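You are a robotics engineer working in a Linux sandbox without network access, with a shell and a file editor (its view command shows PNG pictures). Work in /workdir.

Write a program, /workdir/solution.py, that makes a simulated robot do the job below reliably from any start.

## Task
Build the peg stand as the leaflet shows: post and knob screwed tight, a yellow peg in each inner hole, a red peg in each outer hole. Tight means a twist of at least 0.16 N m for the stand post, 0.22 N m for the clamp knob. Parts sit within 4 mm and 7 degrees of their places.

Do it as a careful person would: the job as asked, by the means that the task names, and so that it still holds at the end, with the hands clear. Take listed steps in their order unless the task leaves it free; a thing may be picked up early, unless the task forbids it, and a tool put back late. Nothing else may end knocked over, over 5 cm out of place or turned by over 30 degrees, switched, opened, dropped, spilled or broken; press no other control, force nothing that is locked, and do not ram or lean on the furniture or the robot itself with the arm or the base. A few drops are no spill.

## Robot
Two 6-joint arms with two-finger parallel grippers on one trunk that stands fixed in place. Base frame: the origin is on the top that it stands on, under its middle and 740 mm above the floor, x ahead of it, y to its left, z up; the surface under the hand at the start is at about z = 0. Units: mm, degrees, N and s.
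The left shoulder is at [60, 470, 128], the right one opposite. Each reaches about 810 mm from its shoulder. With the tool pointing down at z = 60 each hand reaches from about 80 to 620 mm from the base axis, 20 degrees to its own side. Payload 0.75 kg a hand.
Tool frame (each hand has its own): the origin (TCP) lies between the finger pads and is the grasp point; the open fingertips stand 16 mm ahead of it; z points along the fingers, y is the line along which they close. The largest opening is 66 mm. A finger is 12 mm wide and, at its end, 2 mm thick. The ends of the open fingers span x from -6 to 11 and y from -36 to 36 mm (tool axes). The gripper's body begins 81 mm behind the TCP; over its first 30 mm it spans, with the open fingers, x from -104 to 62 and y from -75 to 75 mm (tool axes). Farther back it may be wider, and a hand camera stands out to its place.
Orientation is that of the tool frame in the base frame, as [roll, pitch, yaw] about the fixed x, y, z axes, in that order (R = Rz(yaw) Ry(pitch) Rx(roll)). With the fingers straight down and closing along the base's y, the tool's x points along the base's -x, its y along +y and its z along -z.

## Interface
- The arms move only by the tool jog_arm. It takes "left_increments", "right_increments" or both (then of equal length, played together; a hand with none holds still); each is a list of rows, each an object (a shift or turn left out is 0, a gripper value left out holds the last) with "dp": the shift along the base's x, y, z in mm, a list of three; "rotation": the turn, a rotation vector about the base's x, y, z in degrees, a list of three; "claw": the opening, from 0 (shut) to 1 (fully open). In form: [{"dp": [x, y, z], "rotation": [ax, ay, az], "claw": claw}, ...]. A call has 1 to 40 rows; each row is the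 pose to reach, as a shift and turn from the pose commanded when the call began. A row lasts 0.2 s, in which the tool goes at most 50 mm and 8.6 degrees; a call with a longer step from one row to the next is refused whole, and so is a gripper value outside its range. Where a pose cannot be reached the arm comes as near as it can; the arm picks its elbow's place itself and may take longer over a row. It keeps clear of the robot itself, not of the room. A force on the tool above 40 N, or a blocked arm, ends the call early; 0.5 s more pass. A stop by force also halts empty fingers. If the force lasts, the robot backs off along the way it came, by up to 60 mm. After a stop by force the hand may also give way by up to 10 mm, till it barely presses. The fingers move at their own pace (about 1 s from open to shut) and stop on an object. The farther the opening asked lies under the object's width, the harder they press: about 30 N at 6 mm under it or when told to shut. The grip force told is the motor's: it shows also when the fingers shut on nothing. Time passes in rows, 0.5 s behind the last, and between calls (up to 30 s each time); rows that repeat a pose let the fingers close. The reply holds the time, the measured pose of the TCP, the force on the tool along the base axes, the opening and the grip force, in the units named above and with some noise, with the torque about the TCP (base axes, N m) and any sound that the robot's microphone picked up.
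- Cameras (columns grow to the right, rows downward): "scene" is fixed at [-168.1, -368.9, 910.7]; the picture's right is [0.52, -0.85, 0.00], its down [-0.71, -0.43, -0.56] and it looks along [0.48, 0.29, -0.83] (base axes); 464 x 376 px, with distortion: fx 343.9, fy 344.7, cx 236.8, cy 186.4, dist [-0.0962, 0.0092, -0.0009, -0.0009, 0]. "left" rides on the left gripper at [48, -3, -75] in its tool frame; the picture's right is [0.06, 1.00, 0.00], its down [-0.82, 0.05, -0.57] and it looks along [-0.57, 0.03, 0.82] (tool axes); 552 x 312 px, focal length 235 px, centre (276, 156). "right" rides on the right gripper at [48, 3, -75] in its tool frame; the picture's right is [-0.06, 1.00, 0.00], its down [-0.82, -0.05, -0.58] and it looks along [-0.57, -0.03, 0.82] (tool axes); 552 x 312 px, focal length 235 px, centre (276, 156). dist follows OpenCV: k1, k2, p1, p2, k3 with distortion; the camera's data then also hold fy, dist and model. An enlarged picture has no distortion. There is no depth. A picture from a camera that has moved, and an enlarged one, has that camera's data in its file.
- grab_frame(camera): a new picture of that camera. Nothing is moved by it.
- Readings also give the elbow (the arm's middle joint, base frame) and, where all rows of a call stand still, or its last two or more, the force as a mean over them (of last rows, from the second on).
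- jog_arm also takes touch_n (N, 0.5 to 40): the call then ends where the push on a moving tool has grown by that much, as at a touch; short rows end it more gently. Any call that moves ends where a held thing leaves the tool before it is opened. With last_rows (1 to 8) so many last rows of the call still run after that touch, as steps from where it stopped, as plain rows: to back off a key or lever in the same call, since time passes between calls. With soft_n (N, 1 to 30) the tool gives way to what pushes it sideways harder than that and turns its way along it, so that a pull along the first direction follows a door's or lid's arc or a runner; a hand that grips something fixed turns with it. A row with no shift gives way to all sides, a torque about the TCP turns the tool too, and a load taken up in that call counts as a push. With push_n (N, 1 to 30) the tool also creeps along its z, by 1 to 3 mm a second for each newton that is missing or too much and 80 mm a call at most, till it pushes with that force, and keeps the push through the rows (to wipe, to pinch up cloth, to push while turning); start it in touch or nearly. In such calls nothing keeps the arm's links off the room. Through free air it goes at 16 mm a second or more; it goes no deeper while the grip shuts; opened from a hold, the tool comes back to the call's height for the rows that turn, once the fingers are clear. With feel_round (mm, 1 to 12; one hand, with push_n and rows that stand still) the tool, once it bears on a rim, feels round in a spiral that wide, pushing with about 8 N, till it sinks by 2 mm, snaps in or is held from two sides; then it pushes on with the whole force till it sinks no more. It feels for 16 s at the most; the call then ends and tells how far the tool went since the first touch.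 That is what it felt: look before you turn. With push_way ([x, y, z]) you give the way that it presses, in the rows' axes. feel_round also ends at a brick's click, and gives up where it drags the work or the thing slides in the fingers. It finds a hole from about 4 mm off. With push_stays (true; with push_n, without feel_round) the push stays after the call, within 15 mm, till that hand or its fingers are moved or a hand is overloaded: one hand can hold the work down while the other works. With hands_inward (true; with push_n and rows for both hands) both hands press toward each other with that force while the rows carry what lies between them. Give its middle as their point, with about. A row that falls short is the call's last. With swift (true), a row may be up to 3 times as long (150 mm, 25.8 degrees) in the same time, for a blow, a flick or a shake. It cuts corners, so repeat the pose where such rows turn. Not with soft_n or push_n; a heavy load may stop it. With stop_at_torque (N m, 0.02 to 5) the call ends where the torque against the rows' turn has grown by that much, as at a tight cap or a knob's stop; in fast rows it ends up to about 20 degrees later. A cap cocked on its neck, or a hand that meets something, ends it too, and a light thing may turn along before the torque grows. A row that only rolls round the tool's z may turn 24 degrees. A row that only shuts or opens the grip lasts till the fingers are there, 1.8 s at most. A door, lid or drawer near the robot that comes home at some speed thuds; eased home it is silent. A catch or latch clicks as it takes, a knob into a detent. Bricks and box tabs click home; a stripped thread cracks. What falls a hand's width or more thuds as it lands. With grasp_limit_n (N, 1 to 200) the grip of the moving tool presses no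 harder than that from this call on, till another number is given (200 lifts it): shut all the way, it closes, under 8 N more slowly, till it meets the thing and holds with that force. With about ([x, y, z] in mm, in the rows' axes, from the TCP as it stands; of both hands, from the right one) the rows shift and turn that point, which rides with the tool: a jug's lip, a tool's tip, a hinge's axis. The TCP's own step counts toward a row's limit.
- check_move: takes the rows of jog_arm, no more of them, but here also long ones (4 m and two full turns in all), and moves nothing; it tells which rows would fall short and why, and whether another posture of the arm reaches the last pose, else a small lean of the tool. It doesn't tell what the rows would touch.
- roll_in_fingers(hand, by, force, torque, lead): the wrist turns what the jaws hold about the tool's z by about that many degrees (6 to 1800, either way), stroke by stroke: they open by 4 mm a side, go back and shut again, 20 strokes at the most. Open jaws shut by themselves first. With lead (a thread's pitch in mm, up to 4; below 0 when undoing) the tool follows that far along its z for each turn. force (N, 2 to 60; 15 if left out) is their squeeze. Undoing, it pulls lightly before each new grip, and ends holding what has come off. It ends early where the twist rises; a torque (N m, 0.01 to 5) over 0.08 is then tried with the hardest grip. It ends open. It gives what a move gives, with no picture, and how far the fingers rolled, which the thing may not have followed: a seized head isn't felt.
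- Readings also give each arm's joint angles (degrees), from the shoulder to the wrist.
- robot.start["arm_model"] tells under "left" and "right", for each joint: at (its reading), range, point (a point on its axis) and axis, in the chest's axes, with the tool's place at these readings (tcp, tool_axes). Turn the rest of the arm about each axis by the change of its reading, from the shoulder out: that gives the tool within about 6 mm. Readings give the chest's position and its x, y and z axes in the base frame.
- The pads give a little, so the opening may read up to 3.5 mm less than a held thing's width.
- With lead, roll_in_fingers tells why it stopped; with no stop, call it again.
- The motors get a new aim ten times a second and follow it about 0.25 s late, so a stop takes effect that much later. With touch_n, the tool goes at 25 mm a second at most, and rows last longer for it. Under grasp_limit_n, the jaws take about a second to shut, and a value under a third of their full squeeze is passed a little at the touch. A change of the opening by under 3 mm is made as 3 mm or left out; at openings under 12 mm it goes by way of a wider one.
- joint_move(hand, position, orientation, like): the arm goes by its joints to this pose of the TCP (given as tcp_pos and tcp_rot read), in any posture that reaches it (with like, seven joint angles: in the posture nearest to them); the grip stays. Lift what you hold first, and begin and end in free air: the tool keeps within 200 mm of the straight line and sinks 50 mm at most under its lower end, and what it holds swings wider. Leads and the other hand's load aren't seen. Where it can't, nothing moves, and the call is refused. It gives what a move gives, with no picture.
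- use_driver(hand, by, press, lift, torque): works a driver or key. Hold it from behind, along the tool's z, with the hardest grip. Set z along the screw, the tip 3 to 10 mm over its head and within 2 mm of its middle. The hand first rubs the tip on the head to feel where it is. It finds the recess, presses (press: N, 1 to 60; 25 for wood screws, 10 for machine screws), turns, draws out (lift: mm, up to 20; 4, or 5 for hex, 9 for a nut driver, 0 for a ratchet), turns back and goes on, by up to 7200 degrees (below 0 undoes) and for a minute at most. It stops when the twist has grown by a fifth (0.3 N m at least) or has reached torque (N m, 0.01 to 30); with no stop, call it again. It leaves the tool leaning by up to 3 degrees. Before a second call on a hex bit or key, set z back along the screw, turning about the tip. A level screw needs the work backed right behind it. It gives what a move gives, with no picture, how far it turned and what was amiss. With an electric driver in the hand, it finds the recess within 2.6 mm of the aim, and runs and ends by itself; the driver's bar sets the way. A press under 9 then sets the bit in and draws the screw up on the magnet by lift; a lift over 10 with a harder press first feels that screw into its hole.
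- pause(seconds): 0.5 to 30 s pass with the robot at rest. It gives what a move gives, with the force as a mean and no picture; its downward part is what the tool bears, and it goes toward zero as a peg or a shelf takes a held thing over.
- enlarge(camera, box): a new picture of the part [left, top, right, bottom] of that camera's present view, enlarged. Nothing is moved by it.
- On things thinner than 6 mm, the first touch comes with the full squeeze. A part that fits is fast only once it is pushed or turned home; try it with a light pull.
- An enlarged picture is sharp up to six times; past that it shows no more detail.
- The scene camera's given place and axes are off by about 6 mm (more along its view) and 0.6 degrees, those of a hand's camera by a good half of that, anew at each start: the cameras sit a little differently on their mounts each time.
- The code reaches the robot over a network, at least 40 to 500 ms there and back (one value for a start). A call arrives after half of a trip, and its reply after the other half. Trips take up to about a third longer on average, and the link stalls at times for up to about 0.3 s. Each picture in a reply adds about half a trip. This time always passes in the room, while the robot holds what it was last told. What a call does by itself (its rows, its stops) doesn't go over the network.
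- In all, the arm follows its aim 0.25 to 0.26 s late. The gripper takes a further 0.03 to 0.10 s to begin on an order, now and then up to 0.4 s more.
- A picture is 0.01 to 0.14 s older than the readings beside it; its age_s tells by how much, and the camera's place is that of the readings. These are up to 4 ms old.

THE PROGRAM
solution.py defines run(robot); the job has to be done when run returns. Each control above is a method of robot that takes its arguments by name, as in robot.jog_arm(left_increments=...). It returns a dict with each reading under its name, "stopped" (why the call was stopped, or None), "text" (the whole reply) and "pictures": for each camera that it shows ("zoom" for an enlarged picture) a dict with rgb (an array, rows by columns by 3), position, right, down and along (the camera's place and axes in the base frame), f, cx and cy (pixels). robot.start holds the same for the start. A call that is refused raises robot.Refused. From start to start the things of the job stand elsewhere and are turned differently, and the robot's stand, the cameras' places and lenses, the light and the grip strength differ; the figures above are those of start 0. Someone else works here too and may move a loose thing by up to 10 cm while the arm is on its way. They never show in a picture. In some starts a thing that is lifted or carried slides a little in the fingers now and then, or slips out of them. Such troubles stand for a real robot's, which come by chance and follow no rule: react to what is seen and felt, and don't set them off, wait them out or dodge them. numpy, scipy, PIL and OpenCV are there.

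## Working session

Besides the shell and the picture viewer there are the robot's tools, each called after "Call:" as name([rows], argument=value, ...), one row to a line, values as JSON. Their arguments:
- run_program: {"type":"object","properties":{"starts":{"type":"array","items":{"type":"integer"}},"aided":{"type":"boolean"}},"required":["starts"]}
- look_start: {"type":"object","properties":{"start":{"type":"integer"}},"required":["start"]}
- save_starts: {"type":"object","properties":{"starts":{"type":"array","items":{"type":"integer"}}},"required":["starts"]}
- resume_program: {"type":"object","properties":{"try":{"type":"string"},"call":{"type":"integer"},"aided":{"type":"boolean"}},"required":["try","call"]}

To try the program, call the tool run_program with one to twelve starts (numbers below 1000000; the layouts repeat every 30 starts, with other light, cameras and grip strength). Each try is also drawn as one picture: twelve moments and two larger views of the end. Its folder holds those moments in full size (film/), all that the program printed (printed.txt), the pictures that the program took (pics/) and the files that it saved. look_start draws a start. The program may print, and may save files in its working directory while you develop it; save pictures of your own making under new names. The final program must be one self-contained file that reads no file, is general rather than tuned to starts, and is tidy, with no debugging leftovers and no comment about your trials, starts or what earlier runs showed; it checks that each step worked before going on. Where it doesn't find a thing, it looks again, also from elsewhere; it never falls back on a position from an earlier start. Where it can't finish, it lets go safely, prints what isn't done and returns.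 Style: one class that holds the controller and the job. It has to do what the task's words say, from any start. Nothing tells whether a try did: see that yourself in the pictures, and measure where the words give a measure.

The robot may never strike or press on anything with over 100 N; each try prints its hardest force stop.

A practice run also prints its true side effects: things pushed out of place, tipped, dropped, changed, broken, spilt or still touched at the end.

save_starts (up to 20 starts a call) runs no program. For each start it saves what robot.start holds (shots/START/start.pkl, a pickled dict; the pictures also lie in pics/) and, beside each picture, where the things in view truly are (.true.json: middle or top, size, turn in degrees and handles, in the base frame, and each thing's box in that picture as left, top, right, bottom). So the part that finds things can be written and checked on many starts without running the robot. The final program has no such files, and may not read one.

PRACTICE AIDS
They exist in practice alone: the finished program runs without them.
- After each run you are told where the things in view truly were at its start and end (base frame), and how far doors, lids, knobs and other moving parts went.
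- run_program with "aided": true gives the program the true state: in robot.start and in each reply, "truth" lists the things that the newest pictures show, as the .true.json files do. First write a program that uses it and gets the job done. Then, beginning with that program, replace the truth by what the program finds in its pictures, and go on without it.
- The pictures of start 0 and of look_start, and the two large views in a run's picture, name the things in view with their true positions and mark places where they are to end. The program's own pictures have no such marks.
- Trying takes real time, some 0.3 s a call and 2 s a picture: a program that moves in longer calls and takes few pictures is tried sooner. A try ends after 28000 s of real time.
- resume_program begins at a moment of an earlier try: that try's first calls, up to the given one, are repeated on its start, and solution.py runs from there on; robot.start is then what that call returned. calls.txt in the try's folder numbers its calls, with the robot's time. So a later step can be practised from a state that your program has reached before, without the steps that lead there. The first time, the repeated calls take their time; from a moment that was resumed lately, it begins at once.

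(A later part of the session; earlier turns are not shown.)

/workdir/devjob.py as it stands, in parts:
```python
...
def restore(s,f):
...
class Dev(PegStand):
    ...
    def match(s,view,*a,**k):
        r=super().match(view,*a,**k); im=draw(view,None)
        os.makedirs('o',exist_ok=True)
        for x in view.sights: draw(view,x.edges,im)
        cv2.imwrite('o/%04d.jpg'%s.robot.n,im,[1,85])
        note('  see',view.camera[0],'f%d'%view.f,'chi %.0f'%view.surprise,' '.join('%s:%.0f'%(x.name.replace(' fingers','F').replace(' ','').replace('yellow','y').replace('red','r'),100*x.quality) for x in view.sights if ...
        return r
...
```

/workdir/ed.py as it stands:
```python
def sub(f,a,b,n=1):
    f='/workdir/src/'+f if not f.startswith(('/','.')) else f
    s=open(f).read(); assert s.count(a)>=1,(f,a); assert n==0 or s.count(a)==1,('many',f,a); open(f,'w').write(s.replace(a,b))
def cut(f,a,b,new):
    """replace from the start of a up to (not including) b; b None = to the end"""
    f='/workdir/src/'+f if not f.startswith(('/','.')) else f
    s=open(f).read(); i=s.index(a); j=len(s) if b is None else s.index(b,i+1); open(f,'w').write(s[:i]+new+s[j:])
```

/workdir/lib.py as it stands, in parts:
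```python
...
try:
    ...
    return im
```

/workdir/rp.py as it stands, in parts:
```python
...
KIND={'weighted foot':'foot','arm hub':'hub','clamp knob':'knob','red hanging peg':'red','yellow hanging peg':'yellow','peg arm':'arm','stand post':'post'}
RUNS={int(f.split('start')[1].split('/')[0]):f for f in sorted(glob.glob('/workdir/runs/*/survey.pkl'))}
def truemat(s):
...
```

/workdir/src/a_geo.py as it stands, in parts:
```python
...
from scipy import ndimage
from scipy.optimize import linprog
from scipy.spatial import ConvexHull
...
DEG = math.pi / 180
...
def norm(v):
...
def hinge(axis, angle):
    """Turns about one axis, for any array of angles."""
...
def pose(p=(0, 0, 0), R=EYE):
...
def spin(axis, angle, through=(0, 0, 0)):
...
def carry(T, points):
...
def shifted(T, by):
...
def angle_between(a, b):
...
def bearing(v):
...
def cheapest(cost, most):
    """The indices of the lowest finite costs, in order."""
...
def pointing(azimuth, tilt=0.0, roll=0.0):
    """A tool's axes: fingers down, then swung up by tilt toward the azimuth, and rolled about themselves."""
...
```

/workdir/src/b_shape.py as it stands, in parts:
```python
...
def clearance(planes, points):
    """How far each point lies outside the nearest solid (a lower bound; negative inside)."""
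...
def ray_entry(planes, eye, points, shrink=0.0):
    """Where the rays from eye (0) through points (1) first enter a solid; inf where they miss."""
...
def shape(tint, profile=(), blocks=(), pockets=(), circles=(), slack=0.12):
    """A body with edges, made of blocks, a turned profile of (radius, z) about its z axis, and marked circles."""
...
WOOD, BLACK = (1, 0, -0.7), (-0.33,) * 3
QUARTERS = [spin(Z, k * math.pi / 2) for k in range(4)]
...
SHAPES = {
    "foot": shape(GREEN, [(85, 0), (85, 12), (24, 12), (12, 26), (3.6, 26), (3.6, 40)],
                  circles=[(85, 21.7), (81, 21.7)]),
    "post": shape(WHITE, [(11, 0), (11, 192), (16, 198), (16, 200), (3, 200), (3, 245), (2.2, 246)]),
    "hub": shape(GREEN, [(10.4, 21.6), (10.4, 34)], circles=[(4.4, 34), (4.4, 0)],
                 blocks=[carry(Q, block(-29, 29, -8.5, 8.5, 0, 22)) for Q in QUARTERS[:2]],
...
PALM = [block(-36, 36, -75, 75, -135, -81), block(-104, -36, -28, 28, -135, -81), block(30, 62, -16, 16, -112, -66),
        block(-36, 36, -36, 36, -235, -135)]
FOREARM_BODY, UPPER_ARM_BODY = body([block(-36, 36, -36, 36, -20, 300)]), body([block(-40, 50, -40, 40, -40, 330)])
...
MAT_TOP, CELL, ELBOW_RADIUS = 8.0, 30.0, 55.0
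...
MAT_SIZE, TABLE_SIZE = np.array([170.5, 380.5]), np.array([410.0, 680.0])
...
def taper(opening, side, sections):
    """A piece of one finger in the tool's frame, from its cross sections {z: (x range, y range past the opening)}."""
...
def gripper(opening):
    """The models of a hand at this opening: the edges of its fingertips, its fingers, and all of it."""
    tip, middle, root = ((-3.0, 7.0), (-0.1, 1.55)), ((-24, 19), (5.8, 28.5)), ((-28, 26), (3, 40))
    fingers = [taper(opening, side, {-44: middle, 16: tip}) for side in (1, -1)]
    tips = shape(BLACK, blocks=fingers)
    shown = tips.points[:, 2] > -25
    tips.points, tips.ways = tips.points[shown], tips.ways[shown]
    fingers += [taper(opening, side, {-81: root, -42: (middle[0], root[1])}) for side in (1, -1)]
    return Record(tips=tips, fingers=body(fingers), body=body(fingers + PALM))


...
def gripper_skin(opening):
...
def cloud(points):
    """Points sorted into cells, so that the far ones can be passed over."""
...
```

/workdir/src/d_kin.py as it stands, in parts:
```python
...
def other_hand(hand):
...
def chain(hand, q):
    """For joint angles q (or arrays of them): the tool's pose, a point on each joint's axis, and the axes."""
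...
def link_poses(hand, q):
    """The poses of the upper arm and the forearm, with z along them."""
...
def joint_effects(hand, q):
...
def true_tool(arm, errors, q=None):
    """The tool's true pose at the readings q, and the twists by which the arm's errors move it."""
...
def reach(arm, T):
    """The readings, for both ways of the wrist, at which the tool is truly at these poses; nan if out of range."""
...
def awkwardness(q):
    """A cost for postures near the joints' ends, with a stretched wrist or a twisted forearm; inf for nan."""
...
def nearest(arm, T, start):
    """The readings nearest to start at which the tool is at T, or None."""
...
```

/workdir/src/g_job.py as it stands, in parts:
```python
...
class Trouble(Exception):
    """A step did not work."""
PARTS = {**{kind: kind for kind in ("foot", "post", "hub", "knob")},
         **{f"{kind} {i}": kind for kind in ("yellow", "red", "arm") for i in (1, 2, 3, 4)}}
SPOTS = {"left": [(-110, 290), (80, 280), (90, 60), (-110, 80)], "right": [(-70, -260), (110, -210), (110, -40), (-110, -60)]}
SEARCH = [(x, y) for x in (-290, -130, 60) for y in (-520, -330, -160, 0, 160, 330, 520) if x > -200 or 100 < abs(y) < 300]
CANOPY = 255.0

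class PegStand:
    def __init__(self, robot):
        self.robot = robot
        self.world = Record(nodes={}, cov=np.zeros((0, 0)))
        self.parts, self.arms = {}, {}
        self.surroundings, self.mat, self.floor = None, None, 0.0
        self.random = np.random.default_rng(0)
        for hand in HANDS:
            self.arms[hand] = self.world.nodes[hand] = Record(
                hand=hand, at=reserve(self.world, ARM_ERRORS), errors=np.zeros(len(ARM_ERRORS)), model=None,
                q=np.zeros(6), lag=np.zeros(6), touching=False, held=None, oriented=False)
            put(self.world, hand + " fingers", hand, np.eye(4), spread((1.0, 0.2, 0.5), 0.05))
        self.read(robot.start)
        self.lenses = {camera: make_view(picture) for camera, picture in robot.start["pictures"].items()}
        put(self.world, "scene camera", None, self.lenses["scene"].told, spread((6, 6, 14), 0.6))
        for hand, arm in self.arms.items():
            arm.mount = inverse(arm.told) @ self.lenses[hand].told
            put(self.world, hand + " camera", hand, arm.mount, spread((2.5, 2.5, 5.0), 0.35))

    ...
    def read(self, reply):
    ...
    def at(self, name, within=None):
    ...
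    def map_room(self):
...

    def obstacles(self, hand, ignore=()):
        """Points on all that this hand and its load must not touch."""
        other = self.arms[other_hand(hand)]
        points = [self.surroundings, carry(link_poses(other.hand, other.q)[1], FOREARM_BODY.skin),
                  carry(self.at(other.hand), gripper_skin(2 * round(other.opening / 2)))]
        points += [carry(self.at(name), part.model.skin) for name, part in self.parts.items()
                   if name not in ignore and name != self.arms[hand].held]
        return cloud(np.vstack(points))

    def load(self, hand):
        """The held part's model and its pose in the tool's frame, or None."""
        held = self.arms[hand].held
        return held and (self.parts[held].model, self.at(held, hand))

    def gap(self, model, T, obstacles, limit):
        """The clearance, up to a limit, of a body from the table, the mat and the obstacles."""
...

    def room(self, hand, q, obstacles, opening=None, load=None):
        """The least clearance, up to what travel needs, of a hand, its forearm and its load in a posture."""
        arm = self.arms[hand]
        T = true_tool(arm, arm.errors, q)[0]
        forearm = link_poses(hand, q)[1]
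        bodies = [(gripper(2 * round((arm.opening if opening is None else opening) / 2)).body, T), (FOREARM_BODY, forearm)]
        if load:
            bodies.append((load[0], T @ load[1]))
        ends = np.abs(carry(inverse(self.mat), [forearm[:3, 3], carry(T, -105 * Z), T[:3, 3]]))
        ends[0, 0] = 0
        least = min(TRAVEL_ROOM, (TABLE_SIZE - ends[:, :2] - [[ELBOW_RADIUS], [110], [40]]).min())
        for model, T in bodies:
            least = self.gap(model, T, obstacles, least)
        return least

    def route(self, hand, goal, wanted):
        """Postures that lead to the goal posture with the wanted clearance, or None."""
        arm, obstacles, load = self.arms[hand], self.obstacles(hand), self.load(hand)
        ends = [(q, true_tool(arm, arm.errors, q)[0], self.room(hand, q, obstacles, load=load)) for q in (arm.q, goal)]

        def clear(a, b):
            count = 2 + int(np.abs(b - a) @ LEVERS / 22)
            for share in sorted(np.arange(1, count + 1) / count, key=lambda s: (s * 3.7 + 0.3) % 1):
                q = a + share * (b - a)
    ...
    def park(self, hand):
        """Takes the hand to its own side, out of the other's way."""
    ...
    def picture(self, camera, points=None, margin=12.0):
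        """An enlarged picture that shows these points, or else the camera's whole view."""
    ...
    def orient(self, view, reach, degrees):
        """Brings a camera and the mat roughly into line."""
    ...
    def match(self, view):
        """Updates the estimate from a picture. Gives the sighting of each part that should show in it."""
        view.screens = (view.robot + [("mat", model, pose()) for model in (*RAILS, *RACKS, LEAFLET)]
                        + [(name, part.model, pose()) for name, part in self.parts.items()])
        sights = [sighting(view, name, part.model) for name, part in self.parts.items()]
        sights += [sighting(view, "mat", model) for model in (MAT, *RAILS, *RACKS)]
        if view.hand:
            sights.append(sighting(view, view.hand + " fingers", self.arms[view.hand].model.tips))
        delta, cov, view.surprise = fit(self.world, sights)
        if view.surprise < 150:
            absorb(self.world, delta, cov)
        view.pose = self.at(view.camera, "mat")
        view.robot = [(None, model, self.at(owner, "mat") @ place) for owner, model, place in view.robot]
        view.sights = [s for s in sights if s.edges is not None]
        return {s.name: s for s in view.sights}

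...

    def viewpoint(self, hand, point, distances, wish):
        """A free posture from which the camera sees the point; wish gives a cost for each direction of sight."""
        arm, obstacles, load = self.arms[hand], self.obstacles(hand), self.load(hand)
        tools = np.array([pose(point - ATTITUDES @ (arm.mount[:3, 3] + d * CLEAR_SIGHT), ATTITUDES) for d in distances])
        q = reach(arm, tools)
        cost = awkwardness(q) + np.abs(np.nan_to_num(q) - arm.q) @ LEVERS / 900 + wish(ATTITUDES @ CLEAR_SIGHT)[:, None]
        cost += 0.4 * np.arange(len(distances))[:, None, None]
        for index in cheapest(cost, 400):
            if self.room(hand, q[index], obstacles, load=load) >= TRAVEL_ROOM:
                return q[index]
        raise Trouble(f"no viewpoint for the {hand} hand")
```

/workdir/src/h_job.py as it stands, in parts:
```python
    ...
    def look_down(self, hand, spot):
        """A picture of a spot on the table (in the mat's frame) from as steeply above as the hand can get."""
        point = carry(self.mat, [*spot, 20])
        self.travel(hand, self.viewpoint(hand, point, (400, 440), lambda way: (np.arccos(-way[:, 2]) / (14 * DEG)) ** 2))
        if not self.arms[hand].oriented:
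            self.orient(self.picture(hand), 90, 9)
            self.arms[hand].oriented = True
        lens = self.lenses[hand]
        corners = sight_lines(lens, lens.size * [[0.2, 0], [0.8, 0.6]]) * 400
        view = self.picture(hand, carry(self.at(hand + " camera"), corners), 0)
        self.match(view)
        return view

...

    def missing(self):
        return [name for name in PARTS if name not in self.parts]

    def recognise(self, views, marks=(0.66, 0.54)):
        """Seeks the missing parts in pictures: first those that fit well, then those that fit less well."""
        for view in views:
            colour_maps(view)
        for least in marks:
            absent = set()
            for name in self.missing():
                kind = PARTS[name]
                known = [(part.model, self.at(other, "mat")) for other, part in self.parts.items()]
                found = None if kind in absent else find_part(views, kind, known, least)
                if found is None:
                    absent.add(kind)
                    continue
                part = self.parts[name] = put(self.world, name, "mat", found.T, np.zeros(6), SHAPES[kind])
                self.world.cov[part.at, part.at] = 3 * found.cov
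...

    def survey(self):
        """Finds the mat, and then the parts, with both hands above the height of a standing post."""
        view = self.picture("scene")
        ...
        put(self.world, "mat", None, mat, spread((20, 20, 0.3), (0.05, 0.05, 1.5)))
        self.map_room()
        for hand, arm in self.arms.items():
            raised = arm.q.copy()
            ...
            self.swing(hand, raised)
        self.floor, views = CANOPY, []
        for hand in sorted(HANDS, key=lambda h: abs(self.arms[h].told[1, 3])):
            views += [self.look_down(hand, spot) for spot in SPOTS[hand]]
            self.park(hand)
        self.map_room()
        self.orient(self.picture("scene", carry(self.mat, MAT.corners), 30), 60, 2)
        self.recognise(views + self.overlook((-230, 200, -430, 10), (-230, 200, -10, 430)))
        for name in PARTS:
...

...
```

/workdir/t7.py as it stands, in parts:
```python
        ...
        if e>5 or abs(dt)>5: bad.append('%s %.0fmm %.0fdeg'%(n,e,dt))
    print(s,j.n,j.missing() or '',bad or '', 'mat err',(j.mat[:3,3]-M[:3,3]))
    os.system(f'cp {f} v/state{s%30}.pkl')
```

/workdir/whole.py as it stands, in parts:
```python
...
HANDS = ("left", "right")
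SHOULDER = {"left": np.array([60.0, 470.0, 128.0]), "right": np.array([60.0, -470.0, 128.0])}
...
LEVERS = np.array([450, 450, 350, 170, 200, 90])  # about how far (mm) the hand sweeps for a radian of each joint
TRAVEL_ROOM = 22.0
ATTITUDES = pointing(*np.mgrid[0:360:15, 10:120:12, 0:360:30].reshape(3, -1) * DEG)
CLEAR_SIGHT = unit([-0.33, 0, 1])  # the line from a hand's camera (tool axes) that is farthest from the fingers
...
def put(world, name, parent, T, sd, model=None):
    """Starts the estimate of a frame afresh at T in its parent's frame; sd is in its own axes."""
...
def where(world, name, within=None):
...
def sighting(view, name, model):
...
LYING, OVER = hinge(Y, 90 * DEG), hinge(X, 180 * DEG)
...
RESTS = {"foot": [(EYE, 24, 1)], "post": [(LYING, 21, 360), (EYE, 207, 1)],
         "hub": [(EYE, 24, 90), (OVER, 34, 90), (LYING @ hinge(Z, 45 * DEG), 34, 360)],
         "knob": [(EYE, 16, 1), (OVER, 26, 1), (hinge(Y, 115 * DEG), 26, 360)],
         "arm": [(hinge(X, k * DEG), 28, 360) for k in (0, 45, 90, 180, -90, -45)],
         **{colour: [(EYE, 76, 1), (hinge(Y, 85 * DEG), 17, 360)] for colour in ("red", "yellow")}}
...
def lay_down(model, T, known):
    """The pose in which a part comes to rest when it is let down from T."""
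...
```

```bash
cd /workdir; cat > replay.py <<'EOF'
"""offline replay of a run's readings and pictures through the present code"""
from devjob import *
import devjob
from PIL import Image
def loadall(f):
    out=[]
    with open(f,'rb') as fh:
        while True:
            try: out.append(pickle.load(fh))
            except EOFError: return out
class End(BaseException): pass
class Replay:
    replay=True
    class Refused(Exception): pass
    def __init__(s,folder):
        st=int(folder.split('start')[1].strip('/')); f=folder+'/start.pkl'
        s.start=pickle.load(open(f if os.path.exists(f) else f'/workdir/shots/{st}/start.pkl','rb'))
        s.calls={c[0]:c for c in loadall(folder+'/calls.pkl')}; s.pics=sorted(glob.glob(folder+'/pics/*_zoom.png'),key=lambda f:int(os.path.basename(f).split('_')[0]))
        s.n=min(s.calls)-1 if min(s.calls)>3 else 0; s.last=s.start; s.job=None
    def step(s):
        if s.n+1 in s.calls: s.n+=1; s.last={**s.calls[s.n][3],'text':''}
        if s.job: s.job.robot.n=s.n
        return s.last
    def jog_arm(s,**k): return s.step()
    joint_move=pause=jog_arm
    def enlarge(s,**k):
        while s.n+1 in s.calls: s.job.read(s.step())
        if not s.pics: raise End
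        s.n+=1; s.job.robot.n=s.n; f=s.pics.pop(0); p=json.load(open(f[:-3]+'json')); p['rgb']=np.array(Image.open(f).convert('RGB'))
        return {'pictures':{'zoom':p},'text':'','time_s':s.last['time_s']}
class Again(Dev):
    def travel(s,h,goal):
        r=s.robot.r
        while r.n+1 in r.calls:
            c=r.calls[r.n+1]; k=c[2]; mine=k.get('hand')==h or (h+'_increments' in k and 'claw' not in k[h+'_increments'][0])
            if not mine: break
            s.read(r.step())
            if np.abs(s.arms[h].q-goal).max()<2*DEG: break
def again(folder,state=None,cls=Again):
    folder=os.path.abspath(folder); d='/tmp/re/'+os.path.basename(folder); os.system(f'rm -rf {d}; mkdir -p {d}'); os.chdir(d); LOG.clear()
    r=Replay(folder); j=cls(r,state); r.job=j; return j
EOF
python - <<'EOF'
from ed import *
sub('b_shape.py','''    tips = shape(BLACK, blocks=fingers)
    shown = tips.points[:, 2] > -25
    tips.points, tips.ways = tips.points[shown], tips.ways[shown]
''','''    tips = [shape(BLACK, blocks=[finger]) for finger in fingers]
    for model in tips:
        shown = model.points[:, 2] > -25
        model.points, model.ways = model.points[shown], model.ways[shown]
''')
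sub('g_job.py','''            sights.append(sighting(view, view.hand + " fingers", self.arms[view.hand].model.tips))''','''            sights += [sighting(view, view.hand + " fingers", tip) for tip in self.arms[view.hand].model.tips]''')
sub('./devjob.py',''' and x.name!='mat'))''',''' and x.name!='mat'),'mat',[int(100*x.quality) for x in view.sights if x.name=='mat' and len(x.edges.points)>25])''')
EOF
cat > t8.py <<'EOF'
from replay import *
from rp import truemat,things
cv2.setNumThreads(1)
class A(Again):
    def viewpoint(s,h,*a): return s.arms[h].q*0
    def recognise(s,v): raise End
for f in sys.argv[1:]:
    os.chdir('/workdir'); j=again(f,cls=A)
    try: j.survey()
    except End: pass
    L=[l.split('see')[1].split() for l in open('log.txt') if 'see' in l]
    print(f[-2:],' | '.join(' '.join([l[0],l[3]]+[x.split(':')[-1].strip('[],') for x in l[4:]]).replace('mat','m') for l in L))
    print('   ',*[(inverse(a.mount)@j.at(h+' camera',h))[:3,3] for h,a in j.arms.items()])
EOF
export OMP_NUM_THREADS=1; python t8.py runs/025_*
```

```text
31 r 10 88 89 m 86 75 74 | r 6 87 85 m 74 79 | r 1 89 88 m 80 | r 0 88 88 m 40 66 86 | l 6 87 87 m 84 60 | l 2 87 88 m 82 73 79 | l 1 87 87 m 84 79 | l 1 87 88 m 72 64 61 | s 2 m 73 78 84 67 72 | s 4 m 73 71 71 75
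    [ 2. -1. -3.] [-2. -2.  7.]
32 r 9 85 86 m 79 81 72 | r 2 86 87 m 81 78 | r 0 86 88 m 73 | r 10 87 86 m 51 62 84 | l 6 87 87 m 85 72 65 | l 3 84 88 m 86 65 74 | l 2 87 88 m 59 53 | l 1 89 85 m 65 73 | s 4 m 61 81 82 | s 3 m 73 66 72
    [-1. -3. -4.] [0. 0. 1.]
33 r 14 87 87 m 83 81 79 | r 3 88 87 m 85 81 | r 3 89 88 m 61 80 | r 2 88 85 m 43 70 76 76 | l 12 87 87 m 79 67 40 | l 5 83 86 m 75 72 48 | l 2 87 87 m 64 74 | l 1 87 87 m 72 62 65 | s 1 m 65 77 81 | s 2 m 72 82 69
    [ 1.  1. -1.] [ 1.  2. -1.]
36 l 7 86 85 m 82 62 64 | l 1 89 89 m 86 63 64 | l 9 85 86 m 62 77 86 | l 2 86 86 m 64 64 63 | r 8 88 88 m 84 81 81 | r 2 88 87 m 84 75 81 | r 0 89 89 m 78 | r 2 85 89 m 57 68 87 | s 1 m 71 73 75 | s 6 m 69 72 81
    [3. 0. 5.] [-3. -1. -1.]
39 l 7 85 87 m 79 62 78 | l 2 88 86 m 81 63 76 | l 3 88 87 m 84 75 | l 6 83 85 m 83 73 87 84 87 | r 7 89 89 m 84 75 79 | r 9 86 85 m 81 80 | r 1 88 89 m 81 1 | r 4 86 88 m 85 60 86 | s 2 m 82 71 68 | s 1 m 83 76 77
    [-1.  3. -3.] [ 0.  2. -0.]
40 l 18 87 87 m 82 67 38 | l 10 87 87 m 87 65 70 | l 1 85 86 m 85 59 | l 2 87 88 m 46 74 62 | r 7 88 88 m 85 77 80 | r 3 88 88 m 88 81 | r 0 87 89 m 75 | r 3 86 88 m 57 64 81 | s 0 m 38 81 84 | s 4 m 67 70 68
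    [ 4.  2. -4.] [ 3. -0.  5.]
41 l 7 87 86 m 83 54 79 | l 1 88 87 m 87 61 78 | l 2 87 87 m 83 43 | l 7 87 88 m 46 60 78 74 85 | r 5 88 86 m 83 76 76 | r 3 87 85 m 80 80 | r 1 89 87 m 76 | r 2 87 86 m 56 85 82 | s 1 m 72 69 74 73 73 | s 1 m 71 67 81 70
    [ 3. -3. -1.] [-2. -1. -5.]
48 r 6 88 87 m 87 76 79 | r 3 88 82 m 86 77 76 | r 0 88 89 m 74 | r 2 87 88 m 57 63 81 | l 12 88 86 m 62 63 | l 2 88 88 m 76 71 69 | l 0 87 87 m 49 7 | l 1 87 88 m 19 85 | s 6 m 75 87 67 81 77 | s 6 m 72 87 75 72 75
    [ 0. -2. 10.] [-0.  2. -1.]
50 r 5 89 87 m 85 75 82 | r 4 88 87 m 67 83 | r 3 89 89 m 79 | r 3 87 88 m 82 67 85 | l 4 80 85 m 87 65 70 | l 4 85 88 m 76 65 69 | l 1 85 86 m 85 76 | l 3 84 88 m 84 55 87 | s 2 m 79 78 59 66 73 | s 1 m 84 71 63 69
    [ 1. -2. -1.] [ 2. -2.  1.]
51 l 7 84 87 m 80 65 70 | l 2 88 87 m 82 58 67 | l 1 86 87 m 82 56 | l 6 87 86 m 56 77 67 | r 18 87 86 m 86 81 79 | r 1 88 88 m 76 76 87 | r 0 87 88 m 76 | r 3 85 88 m 61 73 76 | s 3 m 73 80 80 72 73 | s 2 m 73 76 65 60
    [ 2. -1. -1.] [-2.  2.  0.]
52 l 3 89 85 m 85 73 78 | l 2 89 86 m 88 69 75 | l 5 88 86 m 80 65 61 | l 3 89 88 m 59 78 77 77 87 | r 11 88 85 m 76 78 66 | r 2 87 83 m 86 77 71 | r 1 87 87 m 66 | r 1 83 86 m 48 68 77 | s 2 m 76 82 80 69 73 | s 1 m 74 76 77 68
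    [ 0. -3. -4.] [1. 0. 6.]
54 r 5 83 88 m 87 81 81 | r 5 88 88 m 87 79 84 | r 1 88 87 m 79 | r 5 88 86 m 47 79 73 | l 7 87 85 m 87 81 62 | l 2 86 88 m 85 87 63 | l 0 86 88 m 79 88 | l 1 87 88 m 59 78 59 | s 6 m 70 88 69 78 80 | s 4 m 65 81 65 70 80
    [ 2. -0.  2.] [ 3. -3. -5.]
```

```bash
cd /workdir; python - <<'EOF'
from ed import *
sub('h_job.py','''            self.orient(self.picture(hand), 90, 9)
''','''            wide = self.picture(hand)
            self.orient(wide, 90, 9)
            self.match(wide)
''')
EOF
export OMP_NUM_THREADS=1; python t8.py runs/025_start48 runs/025_start39 && python mt.py v/m.png 3 0.9 /tmp/re/025_start48/o/001[568].jpg
```

```text
48 r 7 88 82 m 87 79 80 | r 2 88 89 m 87 77 79 | r 3 88 82 m 85 76 76 | r 1 88 89 m 75 | r 2 87 88 m 58 65 79 | l 13 84 87 m 61 76 | l 2 88 86 m 28 70 | l 28 88 88 m 64 79 75 | l 15 87 87 m 79 60 76 | l 0 87 88 m 8 34 | s 8 m 74 87 67 79 76 | s 6 m 71 87 75 69 73
    [ 0. -3.  9.] [-0.  2. -1.]
39 l 8 78 85 m 84 74 76 | l 2 85 87 m 79 62 77 | l 4 88 87 m 80 64 76 | l 4 87 87 m 83 76 | l 5 84 85 m 82 74 87 84 87 | r 6 89 86 m 84 79 80 | r 2 89 89 m 83 78 79 | r 10 86 86 m 80 80 | r 1 87 89 m 82 2 | r 5 87 88 m 85 59 86 | s 2 m 82 71 68 | s 1 m 83 76 78
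    [-1.  3. -3.] [ 0.  2. -0.]
```

View /workdir/v/m.png

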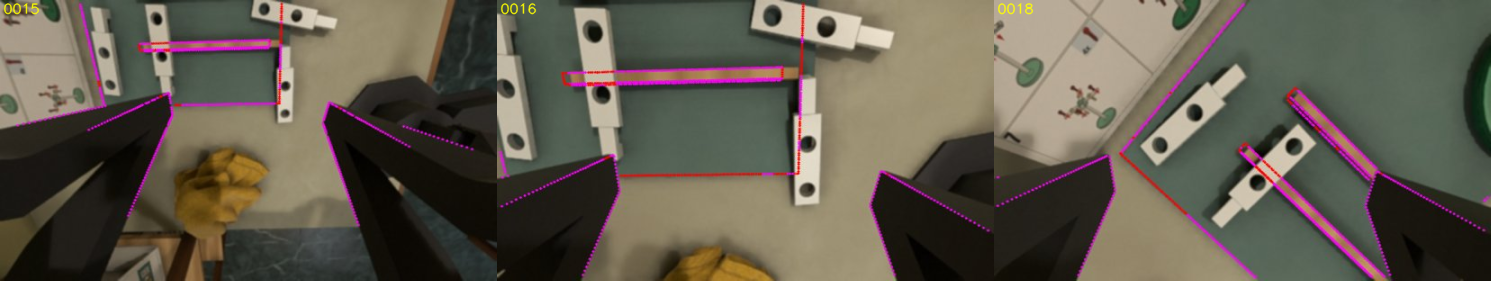

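```bash
cd /workdir; python - <<'EOF'
from ed import *
sub('g_job.py','"left": [(-110, 290), (80, 280), (90, 60), (-110, 80)]','"left": [(-100, 70), (90, 60), (80, 280), (-130, 270)]')
cut('h_job.py','        self.floor, views = CANOPY, []','        self.map_room()\n        self.orient(self.picture("scene", carry','''        self.floor, views = CANOPY, []
        for hand in reversed(HANDS):
            self.park(other_hand(hand))
            views += [self.look_down(hand, spot) for spot in SPOTS[hand]]
            self.recognise(views, ["foot"])
        self.park("left")
''')
sub('h_job.py','''    def missing(self):
        return [name for name in PARTS if name not in self.parts]

    def recognise(self, views, marks=(0.66, 0.54)):''','''    def recognise(self, views, names=PARTS):''')
sub('h_job.py','for least in marks:','for least in (0.66, 0.54):')
sub('h_job.py','for name in self.missing():','for name in [name for name in names if name not in self.parts]:')
sub('./t7.py',"j.missing() or ''","set(PARTS)-set(j.parts) or ''")
EOF
cat src/h_job.py | sed -n 38,90p
```

```text
                    continue
                part = self.parts[name] = put(self.world, name, "mat", found.T, np.zeros(6), SHAPES[kind])
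                self.world.cov[part.at, part.at] = 3 * found.cov
                loosen(self.world, name, spread(1.5, 0.7))

    def survey(self):
        """Finds the mat, and then the parts, with both hands above the height of a standing post."""
        view = self.picture("scene")
        mat = find_mat(view, view.told, pose([380, 0, 0]), 200, np.arange(-30, 31) * DEG)
        put(self.world, "mat", None, mat, spread((20, 20, 0.3), (0.05, 0.05, 1.5)))
        self.map_room()
        for hand, arm in self.arms.items():
            raised = arm.q.copy()
            while chain(hand, raised)[0][2, 3] < CANOPY + 40 and raised[1] > JOINT_RANGE[1, 0]:
                raised[1] -= DEG
            self.swing(hand, raised)
        self.floor, views = CANOPY, []
        for hand in reversed(HANDS):
            self.park(other_hand(hand))
            views += [self.look_down(hand, spot) for spot in SPOTS[hand]]
            self.recognise(views, ["foot"])
        self.park("left")
        self.map_room()
        self.orient(self.picture("scene", carry(self.mat, MAT.corners), 30), 60, 2)
        self.recognise(views + self.overlook((-230, 200, -430, 10), (-230, 200, -10, 430)))
        for name in PARTS:
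            if name not in self.parts:
                self.seek(name, (-150, 170) if PARTS[name] == "arm" else (0, -150), views)
        self.floor = 0.0

    def seek(self, name, near, views=()):
        """Looks for a part from more and more places, the nearest to a spot (in the mat's frame) first."""
        views = list(views)
        for spot in [near, *sorted(SEARCH, key=lambda spot: norm(np.subtract(spot, near)))]:
            hand = min(HANDS, key=lambda h: norm(carry(self.mat, [*spot, 0]) - SHOULDER[h]))
            self.park(other_hand(hand))
            try:
                views.append(self.look_down(hand, spot))
            except Trouble:
                continue
            self.recognise(views[-6:])
            if name in self.parts:
                return
        raise Trouble(f"cannot find the {name}")
```

```bash
cd /workdir; cat > src/f_grasp.py <<'EOF'


# ---------------------------------------------------------------- grasps and seats

ROUND = spin(Z, np.arange(0, 360, 15) * DEG)
ALIKE = {**dict.fromkeys(SHAPES, ROUND), "hub": np.array(QUARTERS), "arm": np.eye(4)[None]}  # turns that change nothing
# Where the pads may close: the point between them, the line along which they close, the width there, and a cost.
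PEG_HOLDS = [((0, 0, 67), Y, 25, 0)]
HOLDS = {"post": [((0, 0, z), Y, 22, abs(z - 105) / 60) for z in (75, 105, 135)],
         "hub": [((0, 0, 13), Y, 58, 0), ((-21, 0, 13), Y, 17, 0.8)],
         "knob": [((0, 0, 14), Y, 31.8, 0), ((0, 0, 2), Y, 48.4, 3)],
         "arm": [((21, 0, -6), Y, 14.8, 0), ((45, 0, -6), Y, 27, 0.8), ((89, 0, -6), Y, 27, 2.5),
                 ((43, 0, -6), Z, 11.3, 1), ((89, 0, -6), Z, 11.3, 2.5)],
         "red": PEG_HOLDS, "yellow": PEG_HOLDS}
BACK, RISE = 55.0, 60.0  # how far the hand stands off before it grasps, and how far it lifts


def seat(on, places, depth, rest=0.0, gap=0.0):
    """How a part fits on another: put on, it sinks by depth and rests above its place; it is let go from a gap."""
    return Record(on=on, places=places, depth=depth, rest=rest, gap=gap)


SEATS = {"post": seat("foot", [pose(26.3 * Z)], 8.7, rest=5.0),
         "hub": seat("post", [pose(200 * Z)], 46.0, gap=4.0),
         "arm": seat("hub", [Q @ pose([12.15, 0, 34]) for Q in QUARTERS], 18.0),
         "knob": seat("post", [pose(234 * Z)], 4.3, rest=7.7),
         "yellow": seat("arm", [pose([63, 0, -50.6])], 50.3, gap=3.0),
         "red": seat("arm", [pose([115, 0, -50.6])], 50.3, gap=3.0)}


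@functools.lru_cache(maxsize=None)
def grasps(kind):
    """The tool's poses in a part's frame at which the hand holds it and touches it nowhere else."""
    found, points = [], SHAPES[kind].skin
    for (centre, across, width, cost), side, depth in itertools.product(HOLDS[kind], (1, -1), (7, 11)):
        hand = gripper(width + 1)
        for angle in np.arange(-170 if kind in ("arm", "hub") and centre[0] else 0, 181, 10) * DEG:
            way = hinge(across, -angle) @ np.cross(across, X)
            T = pose(centre - depth * way, np.c_[np.cross(side * across, way), side * across, way])
            inside = carry(inverse(T), points)
            if clearance(hand.ends.planes, inside).min() > 0 and clearance(hand.bulk.planes, inside).min() > 5:
                found.append(Record(T=T, width=width, opening=float(np.clip(width + 16, 36, 66)), cost=cost + (depth - 7) / 6))
    return found


@functools.lru_cache(maxsize=None)
def lying(kind):
    """The poses over the mat's middle in which a part can be put down."""
    model, rests = SHAPES[kind], [R for R, level, _ in RESTS[kind] if level < 50] + [LYING] * (kind == "hub")
    return [lay_down(model, pose(R=R) @ pose(-model.middle), []) for R in rests if not 0.3 < abs(R[2, 1]) < 0.9]
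EOF
python - <<'EOF'
from ed import *
sub('b_shape.py','''    fingers += [taper(opening, side, {-81: root, -42: (middle[0], root[1])}) for side in (1, -1)]
    return Record(tips=tips, fingers=body(fingers), body=body(fingers + PALM))''','''    roots = [taper(opening, side, {-81: root, -42: (middle[0], root[1])}) for side in (1, -1)]
    return Record(tips=tips, ends=body(fingers), bulk=body(roots + PALM), fingers=body(fingers + roots),
                  body=body(fingers + roots + PALM))''')
sub('b_shape.py','''the edges of its fingertips, its fingers, and all of it."""''','''its fingers' ends with their edges, the rest, and all of it."""''')
cut('g_job.py','    def obstacles(self','    def load(self','''    def obstacles(self, hand, ignore=()):
        """Points on all that this hand and its load must not touch, but for some parts or the other hand."""
        other, points = self.arms[other_hand(hand)], [self.surroundings]
        if other.hand not in ignore:
            points += [carry(link_poses(other.hand, other.q)[1], FOREARM_BODY.skin),
                       carry(self.at(other.hand), gripper_skin(2 * round(other.opening / 2)))]
        points += [carry(self.at(name), part.model.skin) for name, part in self.parts.items()
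                   if name not in ignore and part.parent not in (hand, *ignore[-1:] * (other.hand in ignore))]
        return cloud(np.vstack(points))

''')
sub('g_job.py','''if name not in ignore and part.parent not in (hand, *ignore[-1:] * (other.hand in ignore))]''','''if name not in ignore and part.parent != hand]''')
cut('g_job.py','    def room(self','    def route(self','''    def room(self, hand, q, obstacles, opening=None, load=None, nimble=0.0):
        """The least clearance, up to what travel needs, of a hand, its forearm and its load in a posture.

        The fingers' ends may come nearer to things by nimble."""
        arm = self.arms[hand]
        T, forearm = true_tool(arm, arm.errors, q)[0], link_poses(hand, q)[1]
        model = gripper(2 * round((arm.opening if opening is None else opening) / 2))
        ends = np.abs(carry(inverse(self.mat), [forearm[:3, 3], carry(T, -105 * Z), T[:3, 3]]))
        ends[0, 0] = 0
        least = min(TRAVEL_ROOM, (TABLE_SIZE - ends[:, :2] - [[ELBOW_RADIUS], [110], [40]]).min())
        least = self.gap(model.ends, T, obstacles, least - nimble) + nimble
        least = self.gap(FOREARM_BODY, forearm, obstacles, self.gap(model.bulk, T, obstacles, least))
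        return self.gap(load[0], T @ load[1], obstacles, least) if load else least

''')
cut('g_job.py','    def viewpoint(self',None,'''    def viewpoint(self, hand, points, distances, wish):
        """A free posture from which the camera sees the points; wish gives a cost for each direction of sight."""
        arm, obstacles, load, other = self.arms[hand], self.obstacles(hand), self.load(hand), self.arms[other_hand(hand)]
        eyes = np.mean(points, 0) - np.multiply.outer(distances, ATTITUDES @ CLEAR_SIGHT)
        q = reach(arm, pose(eyes - ATTITUDES @ arm.mount[:3, 3], ATTITUDES))
        cost = awkwardness(q) + np.abs(np.nan_to_num(q) - arm.q) @ LEVERS / 900 + wish(ATTITUDES @ CLEAR_SIGHT)[:, None]
        cost += 0.4 * np.arange(len(distances))[:, None, None]
        likely = cost.min(-1) < cost.min() + 8
        screens = [(other.model.body, self.at(other.hand)), (FOREARM_BODY, link_poses(other.hand, other.q)[1])]
        screens += [(self.parts[name].model, self.at(name)) for name in self.seated]
        for point in points:
            entry = np.array([ray_entry(model.planes, carry(inverse(T), point), carry(inverse(T), eyes[likely]))
                              for model, T in screens])
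            cost[likely] += 8 / len(points) * ((entry > 0.08) & (entry < 1)).any(0)[:, None]
        cost[~likely] += 8
        for index in cheapest(cost, 400):
            if self.room(hand, q[index], obstacles, load=load) >= TRAVEL_ROOM:
                return q[index]
        raise Trouble(f"no viewpoint for the {hand} hand")
''')
sub('h_job.py','self.viewpoint(hand, point, (400, 440)','self.viewpoint(hand, [point], (400, 440)')
sub('g_job.py','self.parts, self.arms = {}, {}','self.parts, self.seated, self.arms = {}, {}, {}')
EOF
cat > src/i_plan.py <<'EOF'

    # ------------------------------------------------------------ planning

    def stances(self, hand, name, frames, holds, rise):
        """How well a hand holds a part that is at any of the frames, with room to rise and to back off.

        Gives a lower bound on the cost of each hold, and a function that gives a hold's best free stance or None."""
        tools = frames @ np.array([hold.T for hold in holds])[:, None]
        above = (tools @ np.array([[0, 0, -104], [-75, 75, 0], [-81, -81, -81], [1, 1, 1]]))[..., 2, :].min(-1) > 5
        q = np.full((3, *above.shape, 2, 6), np.nan)
        q[:, above] = reach(self.arms[hand], np.array([tools[above], shifted(tools[above], rise * Z), tools[above] @ pose(-BACK * Z)]))
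        cost = awkwardness(q).mean(0) + np.nan_to_num(np.abs(q - q[0]).max((0, -1)) / (40 * DEG)) ** 4
        obstacles = functools.cache(lambda: self.obstacles(hand, (name, other_hand(hand))))

        @functools.cache
        def best(k):
            found = None
            for frame, wrist in cheapest(np.where(cost[k] < TOO_DEAR, cost[k], np.inf), 16):
                if found and cost[k, frame, wrist] > found.cost - 0.3:
                    break
                postures_, least = q[:, k, frame, wrist], TRAVEL_ROOM
                for posture in postures_:
                    if least > LEAST_ROOM:
                        least = min(least, self.room(hand, posture, obstacles(), holds[k].opening, nimble=LEAST_ROOM - 1))
                total = cost[k, frame, wrist] + max(0, LEAST_ROOM + 3 - least) / 2
                if least > LEAST_ROOM and (not found or total < found.cost):
                    found = Record(cost=total, frame=frame, q=postures_[0], risen=postures_[1], backed=postures_[2])
            return found

        return Record(bound=cost.min((1, 2)), best=best)

    def sockets(self, kind):
        """The free places for a kind of part: the part that carries each, and its pose on that part."""
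        taken = [(socket.on, socket.index) for name, socket in self.seated.items() if PARTS[name] == kind]
        return [Record(on=on, index=i, T=T) for on in ("foot", *self.seated) if PARTS[on] == SEATS[kind].on
                for i, T in enumerate(SEATS[kind].places) if (on, i) not in taken]

    def spins(self, kind):
        """The turns about its own axis with which a part may be put in."""
        if kind != "hub":
            return ALIKE[kind]
        toward = bearing(carry(inverse(self.at("post")), SHOULDER["left"]))
        return ALIKE[kind] @ spin(Z, toward + HUB_TURN)

    def insertions(self, hand, name, socket, holds):
        kind = PARTS[name]
        rest = self.at(socket.on) @ socket.T @ pose((SEATS[kind].rest + SEATS[kind].gap) * Z)
        return self.stances(hand, name, rest @ self.spins(kind), holds, SEATS[kind].depth - SEATS[kind].gap + HOVER)

    def pickups(self, hand, name, T):
        return self.stances(hand, name, T @ ALIKE[PARTS[name]], grasps(PARTS[name]), RISE)

    def link(self, hand, name, pickups, setdowns):
        """The cheapest way to move a part with one grasp, or None."""
        holds, found = grasps(PARTS[name]), None
        bound = pickups.bound + setdowns.bound + [hold.cost for hold in holds]
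        for (k,) in cheapest(bound, 60):
            if bound[k] > (found.cost - 0.3 if found else TOO_DEAR):
                break
            if pickups.best(k) and setdowns.best(k):
                cost = pickups.best(k).cost + setdowns.best(k).cost + holds[k].cost
                if cost < (found.cost if found else TOO_DEAR):
                    found = Record(cost=cost, hand=hand, name=name, hold=holds[k], pickup=pickups.best(k), setdown=setdowns.best(k))
        return found

    def next_move(self, kind):
        """Shares the loose parts of a kind out among the free places, and plans the hardest of these moves."""
        names, sockets = [name for name in PARTS if PARTS[name] == kind and name not in self.seated], self.sockets(kind)
        plans = {}
        for hand in HANDS:
            setdowns = [self.insertions(hand, names[0], socket, grasps(kind)) for socket in sockets]
            for i, name in enumerate(names):
                pickups = self.pickups(hand, name, self.at(name))
                for j in range(len(sockets)):
                    plans.setdefault((i, j), []).append(self.link(hand, name, pickups, setdowns[j]))
        plans = {pair: min(filter(None, both), key=lambda plan: plan.cost, default=None) for pair, both in plans.items()}
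        cost = np.array([[plans[i, j].cost if plans[i, j] else 2 * TOO_DEAR for j in range(len(sockets))] for i in range(len(names))])
        i, j = max(zip(*linear_sum_assignment(cost)), key=lambda pair: cost[pair])
        self.table = cost
        return names[i], sockets[j], plans[i, j]
EOF
python - <<'EOF'
from ed import *
sub('a_geo.py','import linprog','import linear_sum_assignment, linprog')
sub('g_job.py','CANOPY = 255.0','CANOPY, HOVER, LEAST_ROOM, TOO_DEAR = 255.0, 22.0, 7.0, 12.0\nHUB_TURN = 45 * DEG')
EOF
cat > mock.py <<'EOF'
from rp import *
from devjob import restore,pr
import lib
cv2.setNumThreads(1); np.set_printoptions(precision=1)
def load(s,cls=PegStand):
    j=cls.__new__(cls); restore(j,f'/workdir/v/state{s}.pkl'); j.seated={}; j.floor=0.0; j.tight=set()
    for h,a in j.arms.items():
        a.opening=66; a.model=gripper(66); setq(j,h,nearest(a,pose(SHOULDER[h]*[1,1,0]+[220,0,300],pointing(0)),np.zeros(6)))
    return j
def setq(j,h,q):
    a=j.arms[h]; a.q=np.array(q); a.effects=joint_effects(h,a.q); a.residue=np.eye(4); a.told=chain(h,a.q)[0]
def footat(j,h,D,ymin=-80):
    c=[(x,y) for x in (-115,-100,-85) for y in range(ymin,111,5)]
    d=lambda p,h:norm((carry(j.mat,[*p,0])-SHOULDER[h])[:2])
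    p=min(c,key=lambda p:(max(0,d(p,h)-D)/10)**2+d(p,other_hand(h))/200-p[0]/100); j.parts['foot'].T=pose([*p,8]); return p,round(d(p,'left')),round(d(p,'right'))
def seatit(j,n,so,S=np.eye(4)):
    j.parts[n].parent=so.on; j.parts[n].T=so.T@S; j.seated[n]=so
def desc(j,p):
    t=angle_between(p.hold.T[:3,2],-Z)/DEG
    return '%s%.1f(t%.0f w%.0f)'%(p.hand[0],p.cost,t,p.hold.width)
EOF
cat > t9.py <<'EOF'
from mock import *
print({k:len(grasps(k)) for k in HOLDS})
for s in [int(a) for a in sys.argv[1:]]:
    if not os.path.exists(f'v/state{s}.pkl'): continue
    j=load(s); out=[s,footat(j,'left',438)]; t=time.time()
    for kind in ('post','hub','arm','knob','yellow','red'):
        if kind=='yellow': out.append(footat(j,'right',480,-60))
        out.append(kind[0].upper()+':')
        while [n for n in j.parts if PARTS[n]==kind and n not in j.seated]:
            for n in PARTS:
                if n not in j.parts: j.parts[n]=put(j.world,n,'mat',pose([100,100,30]),np.ones(6),SHAPES[PARTS[n]])
            n,so,p=j.next_move(kind); out.append(desc(j,p) if p else 'NONE%.0f'%(angle_between(j.at(n)[:3,2],Z)/DEG)); seatit(j,n,so,j.spins(kind)[0])
    print(*out,'%.0fs'%(time.time()-t))
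EOF
export OMP_NUM_THREADS=1; python t9.py 0 1
```

```text
{'post': 105, 'hub': 156, 'knob': 112, 'arm': 476, 'red': 76, 'yellow': 76}
0 ((-85, 105), 438, 598) P: r0.5(t80 w22) H: r1.1(t40 w58) A: l0.8(t20 w27) l0.0(t20 w15) l0.0(t10 w15) l0.0(t10 w15) K: r0.1(t40 w32) ((-85, -20), 544, 478) Y: r0.2(t50 w25) r0.1(t50 w25) r0.1(t40 w25) r0.1(t40 w25) R: r0.4(t50 w25) r0.1(t50 w25) r0.1(t40 w25) r0.1(t20 w25) 5s
1 ((-85, 100), 439, 614) P: r0.7(t90 w22) H: l0.4(t20 w58) A: l0.0(t10 w15) l0.0(t10 w15) l0.2(t0 w15) l0.0(t20 w15) K: r0.1(t40 w32) ((-85, -40), 552, 479) Y: r0.2(t50 w25) r0.1(t50 w25) r0.1(t50 w25) r0.1(t40 w25) R: r0.4(t50 w25) r0.1(t50 w25) r0.1(t40 w25) r0.1(t30 w25) 6s
```

```bash
cd /workdir; export OMP_NUM_THREADS=1; (python t9.py $(seq 2 15) > v/a.txt 2>&1 & python t9.py $(seq 16 29) > v/b.txt 2>&1; wait); cat v/a.txt v/b.txt | sed -e 's/ w25//g; s/ w15//g; s/[lr]0\.[0-4](t[0-9]*)/./g' | cut -c1-230
```

```text
{'post': 105, 'hub': 156, 'knob': 112, 'arm': 476, 'red': 76, 'yellow': 76}
2 ((-100, 105), 438, 615) P: r2.4(t90 w22) H: l0.1(t20 w58) A: l0.5(t10) . . . K: r1.3(t40 w32) ((-85, -55), 587, 480) Y: . . . . R: r0.5(t50) . . . 6s
3 ((-85, 70), 436, 588) P: r0.7(t80 w22) H: l0.3(t40 w58) A: . . . . K: r1.0(t40 w32) ((-85, -40), 525, 479) Y: . . . . R: . . . . 6s
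4 ((-100, 105), 438, 592) P: r1.2(t90 w22) H: r0.9(t50 w58) A: l2.7(t90 w11) . . . K: r0.3(t40 w32) ((-85, -15), 546, 479) Y: . . . . R: . . . . 5s
5 ((-85, 35), 435, 569) P: r0.0(t80 w22) H: l0.0(t20 w58) A: l2.4(t90 w11) l1.1(t90 w11) . . K: r0.0(t40 w32) ((-85, -60), 521, 478) Y: . . . . R: . . . . 7s
6 ((-85, 0), 439, 615) P: l1.0(t100 w22) H: l0.0(t20 w58) A: . . . . K: r0.5(t40 w32) ((-115, -60), 482, 548) Y: r0.6(t50) . . . R: NONE1 . . . 9s
7 ((-85, 45), 436, 608) P: r0.5(t100 w22) H: r0.9(t50 w58) A: l1.5(t90 w11) . . . K: r0.8(t40 w32) ((-115, -60), 517, 499) Y: . . . . R: r0.5(t50) . . . 8s
8 ((-85, 55), 437, 596) P: r0.0(t90 w22) H: l0.7(t20 w58) A: . . . . K: r0.3(t40 w32) ((-115, -60), 529, 478) Y: . . . . R: r0.5(t50) . . . 6s
9 ((-85, 105), 439, 627) P: r0.1(t90 w22) H: r2.8(t40 w17) A: NONE9 . . NONE18 K: r0.5(t50 w32) ((-85, -50), 566, 480) Y: . . . . R: . . . . 5s
10 ((-85, 70), 438, 596) P: r0.4(t80 w22) H: l0.0(t20 w58) A: l2.2(t10) . . . K: r0.1(t40 w32) ((-85, -55), 547, 478) Y: . . . . R: . . . . 7s
11 ((-85, 100), 439, 601) P: r0.0(t90 w22) H: l0.2(t20 w58) A: l1.1(t20 w27) . . . K: r0.1(t40 w32) ((-85, -30), 552, 479) Y: . . . . R: r0.5(t50) . . . 5s
12 ((-85, 100), 439, 602) P: r0.2(t80 w22) H: l0.1(t20 w58) A: NONE90 l0.7(t10) l1.8(t30 w27) . K: r0.7(t40 w32) ((-85, -30), 551, 480) Y: . . . . R: . . . . 5s
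13 ((-85, 85), 438, 585) P: r0.0(t90 w22) H: l0.0(t20 w58) A: NONE176 l0.7(t20) . . K: r0.1(t40 w32) ((-85, -30), 545, 481) Y: . . . . R: . . . . 5s
14 ((-100, 100), 439, 622) P: r0.0(t80 w22) H: l0.0(t20 w58) A: l0.6(t50) . . . K: r0.7(t50 w32) ((-85, -55), 573, 480) Y: . . . . R: . . . . 4s
15 ((-85, 90), 437, 627) P: l0.1(t90 w22) H: l0.6(t20 w58) A: l1.6(t20) l1.6(t30 w27) NONE8 l0.9(t10 w27) K: r1.1(t50 w32) ((-115, -60), 553, 477) Y: . . . . R: . . . . 6s
{'post': 105, 'hub': 156, 'knob': 112, 'arm': 476, 'red': 76, 'yellow': 76}
16 ((-85, 50), 438, 620) P: r0.2(t60 w22) H: l0.6(t20 w58) A: . . . . K: r0.1(t50 w32) ((-115, -60), 518, 507) Y: . . . . R: r0.9(t50) . . . 8s
17 ((-85, 15), 439, 596) P: r0.6(t90 w22) H: r0.3(t50 w58) A: . . . . K: r0.1(t40 w32) ((-115, -60), 494, 515) Y: . . . . R: NONE1 . . . 7s
18 ((-115, 105), 436, 603) P: NONE87 H: l0.1(t10 w58) A: . . . . K: r0.1(t40 w32) ((-85, -30), 563, 479) Y: . . . . R: . . . . 6s
19 ((-85, 50), 438, 585) P: r0.1(t80 w22) H: l0.3(t20 w58) A: NONE179 l1.0(t20) . . K: r0.0(t40 w32) ((-85, -60), 533, 478) Y: . . . . R: . . . . 6s
20 ((-85, 45), 439, 576) P: r0.6(t80 w22) H: l0.1(t20 w58) A: l0.9(t10) . . . K: r0.8(t40 w32) ((-85, -60), 534, 478) Y: . . . . R: . . . . 7s
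21 ((-85, 75), 436, 616) P: r0.0(t90 w22) H: r1.0(t40 w58) A: l1.2(t90 w11) . . . K: r0.5(t40 w32) ((-115, -60), 551, 484) Y: . . . . R: r0.5(t50) . . . 7s
22 ((-85, 100), 439, 624) P: r0.8(t100 w22) H: NONE1 A: NONE8 . . . K: r1.0(t50 w32) ((-100, -60), 578, 479) Y: . . . . R: r0.5(t50) . . . 5s
23 ((-85, 70), 436, 618) P: r0.0(t90 w22) H: l0.1(t20 w58) A: NONE8 l2.5(t90 w11) . . K: r0.7(t50 w32) ((-115, -60), 542, 488) Y: . . . . R: r0.5(t50) . . . 6s
24 ((-85, 80), 438, 605) P: NONE89 H: r1.7(t40 w58) A: . . . . K: r0.1(t40 w32) ((-85, -50), 548, 481) Y: . . . . R: . . . . 7s
26 ((-85, 95), 438, 598) P: r0.0(t90 w22) H: l0.0(t20 w58) A: NONE177 NONE8 l0.8(t10 w27) . K: r0.8(t40 w32) ((-85, -35), 554, 478) Y: . . . . R: . . . . 5s
```

```bash
cd /workdir; cat > t10.py <<'EOF'
from mock import *
for s in (13,19,26,16):
    j=load(s); footat(j,'left',438)
    for k in ('post','hub'): seatit(j,k,j.sockets(k)[0],j.spins(k)[0])
    H=grasps('arm'); tl=[angle_between(h.T[:3,2],-Z)/DEG for h in H]
    arms=[n for n in j.parts if PARTS[n]=='arm' and j.at(n)[2,2]<0]
    for n in arms:
        P=j.pickups('left',n,j.at(n)); print(s,n,pr(j.at(n,'mat')),'pick tilts',sorted({(round(t),round(H[k].width)) for k,t in enumerate(tl) if t<150 and P.best(k)}))
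    for hand in HANDS:
      for so in j.sockets('arm'):
        I=j.insertions(hand,'arm 1',so,H); print('  ',hand,so.index,sorted({(round(t),round(float(carry(H[k].T,7*Z)[0])),round(I.best(k).cost)) for k,t in enumerate(tl) if t>105 and H[k].width>12 and I.best(k)})[-5:])
EOF
export OMP_NUM_THREADS=1; python t10.py | cut -c1-200
```

```text
13 arm 4 [-191.9  328.3   -1.3] [-176.2   -0.2  -92.5] pick tilts []
   left 0 [(130, 45, 2), (130, 48, 2)]
   left 1 []
   left 2 []
   left 3 [(110, 89, 0), (110, 93, 1), (120, 89, 1), (130, 45, 1), (130, 48, 1)]
   right 0 []
   right 1 [(110, 89, 0), (110, 93, 0), (120, 89, 0), (120, 92, 0)]
   right 2 []
   right 3 []
19 arm 3 [-47.5 145.    7.6] [178.5  -0.3 175.1] pick tilts []
   left 0 [(130, 45, 1), (130, 48, 2)]
   left 1 []
   left 2 []
   left 3 [(110, 89, 1), (110, 93, 1), (120, 89, 1), (120, 92, 1)]
   right 0 []
   right 1 [(110, 89, 0), (110, 93, 0)]
   right 2 []
   right 3 []
26 arm 4 [180.  238.7   8.2] [-177.8    1.2 -145.3] pick tilts []
   left 0 []
   left 1 []
   left 2 []
   left 3 []
   right 0 []
   right 1 [(110, 89, 0), (110, 93, 0)]
   right 2 []
   right 3 []
   left 0 []
   left 1 []
   left 2 []
   left 3 [(110, 89, 0), (110, 93, 0), (120, 89, 1), (120, 92, 1)]
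   right 0 []
   right 1 [(110, 89, 0), (110, 93, 0)]
   right 2 []
   right 3 []
```

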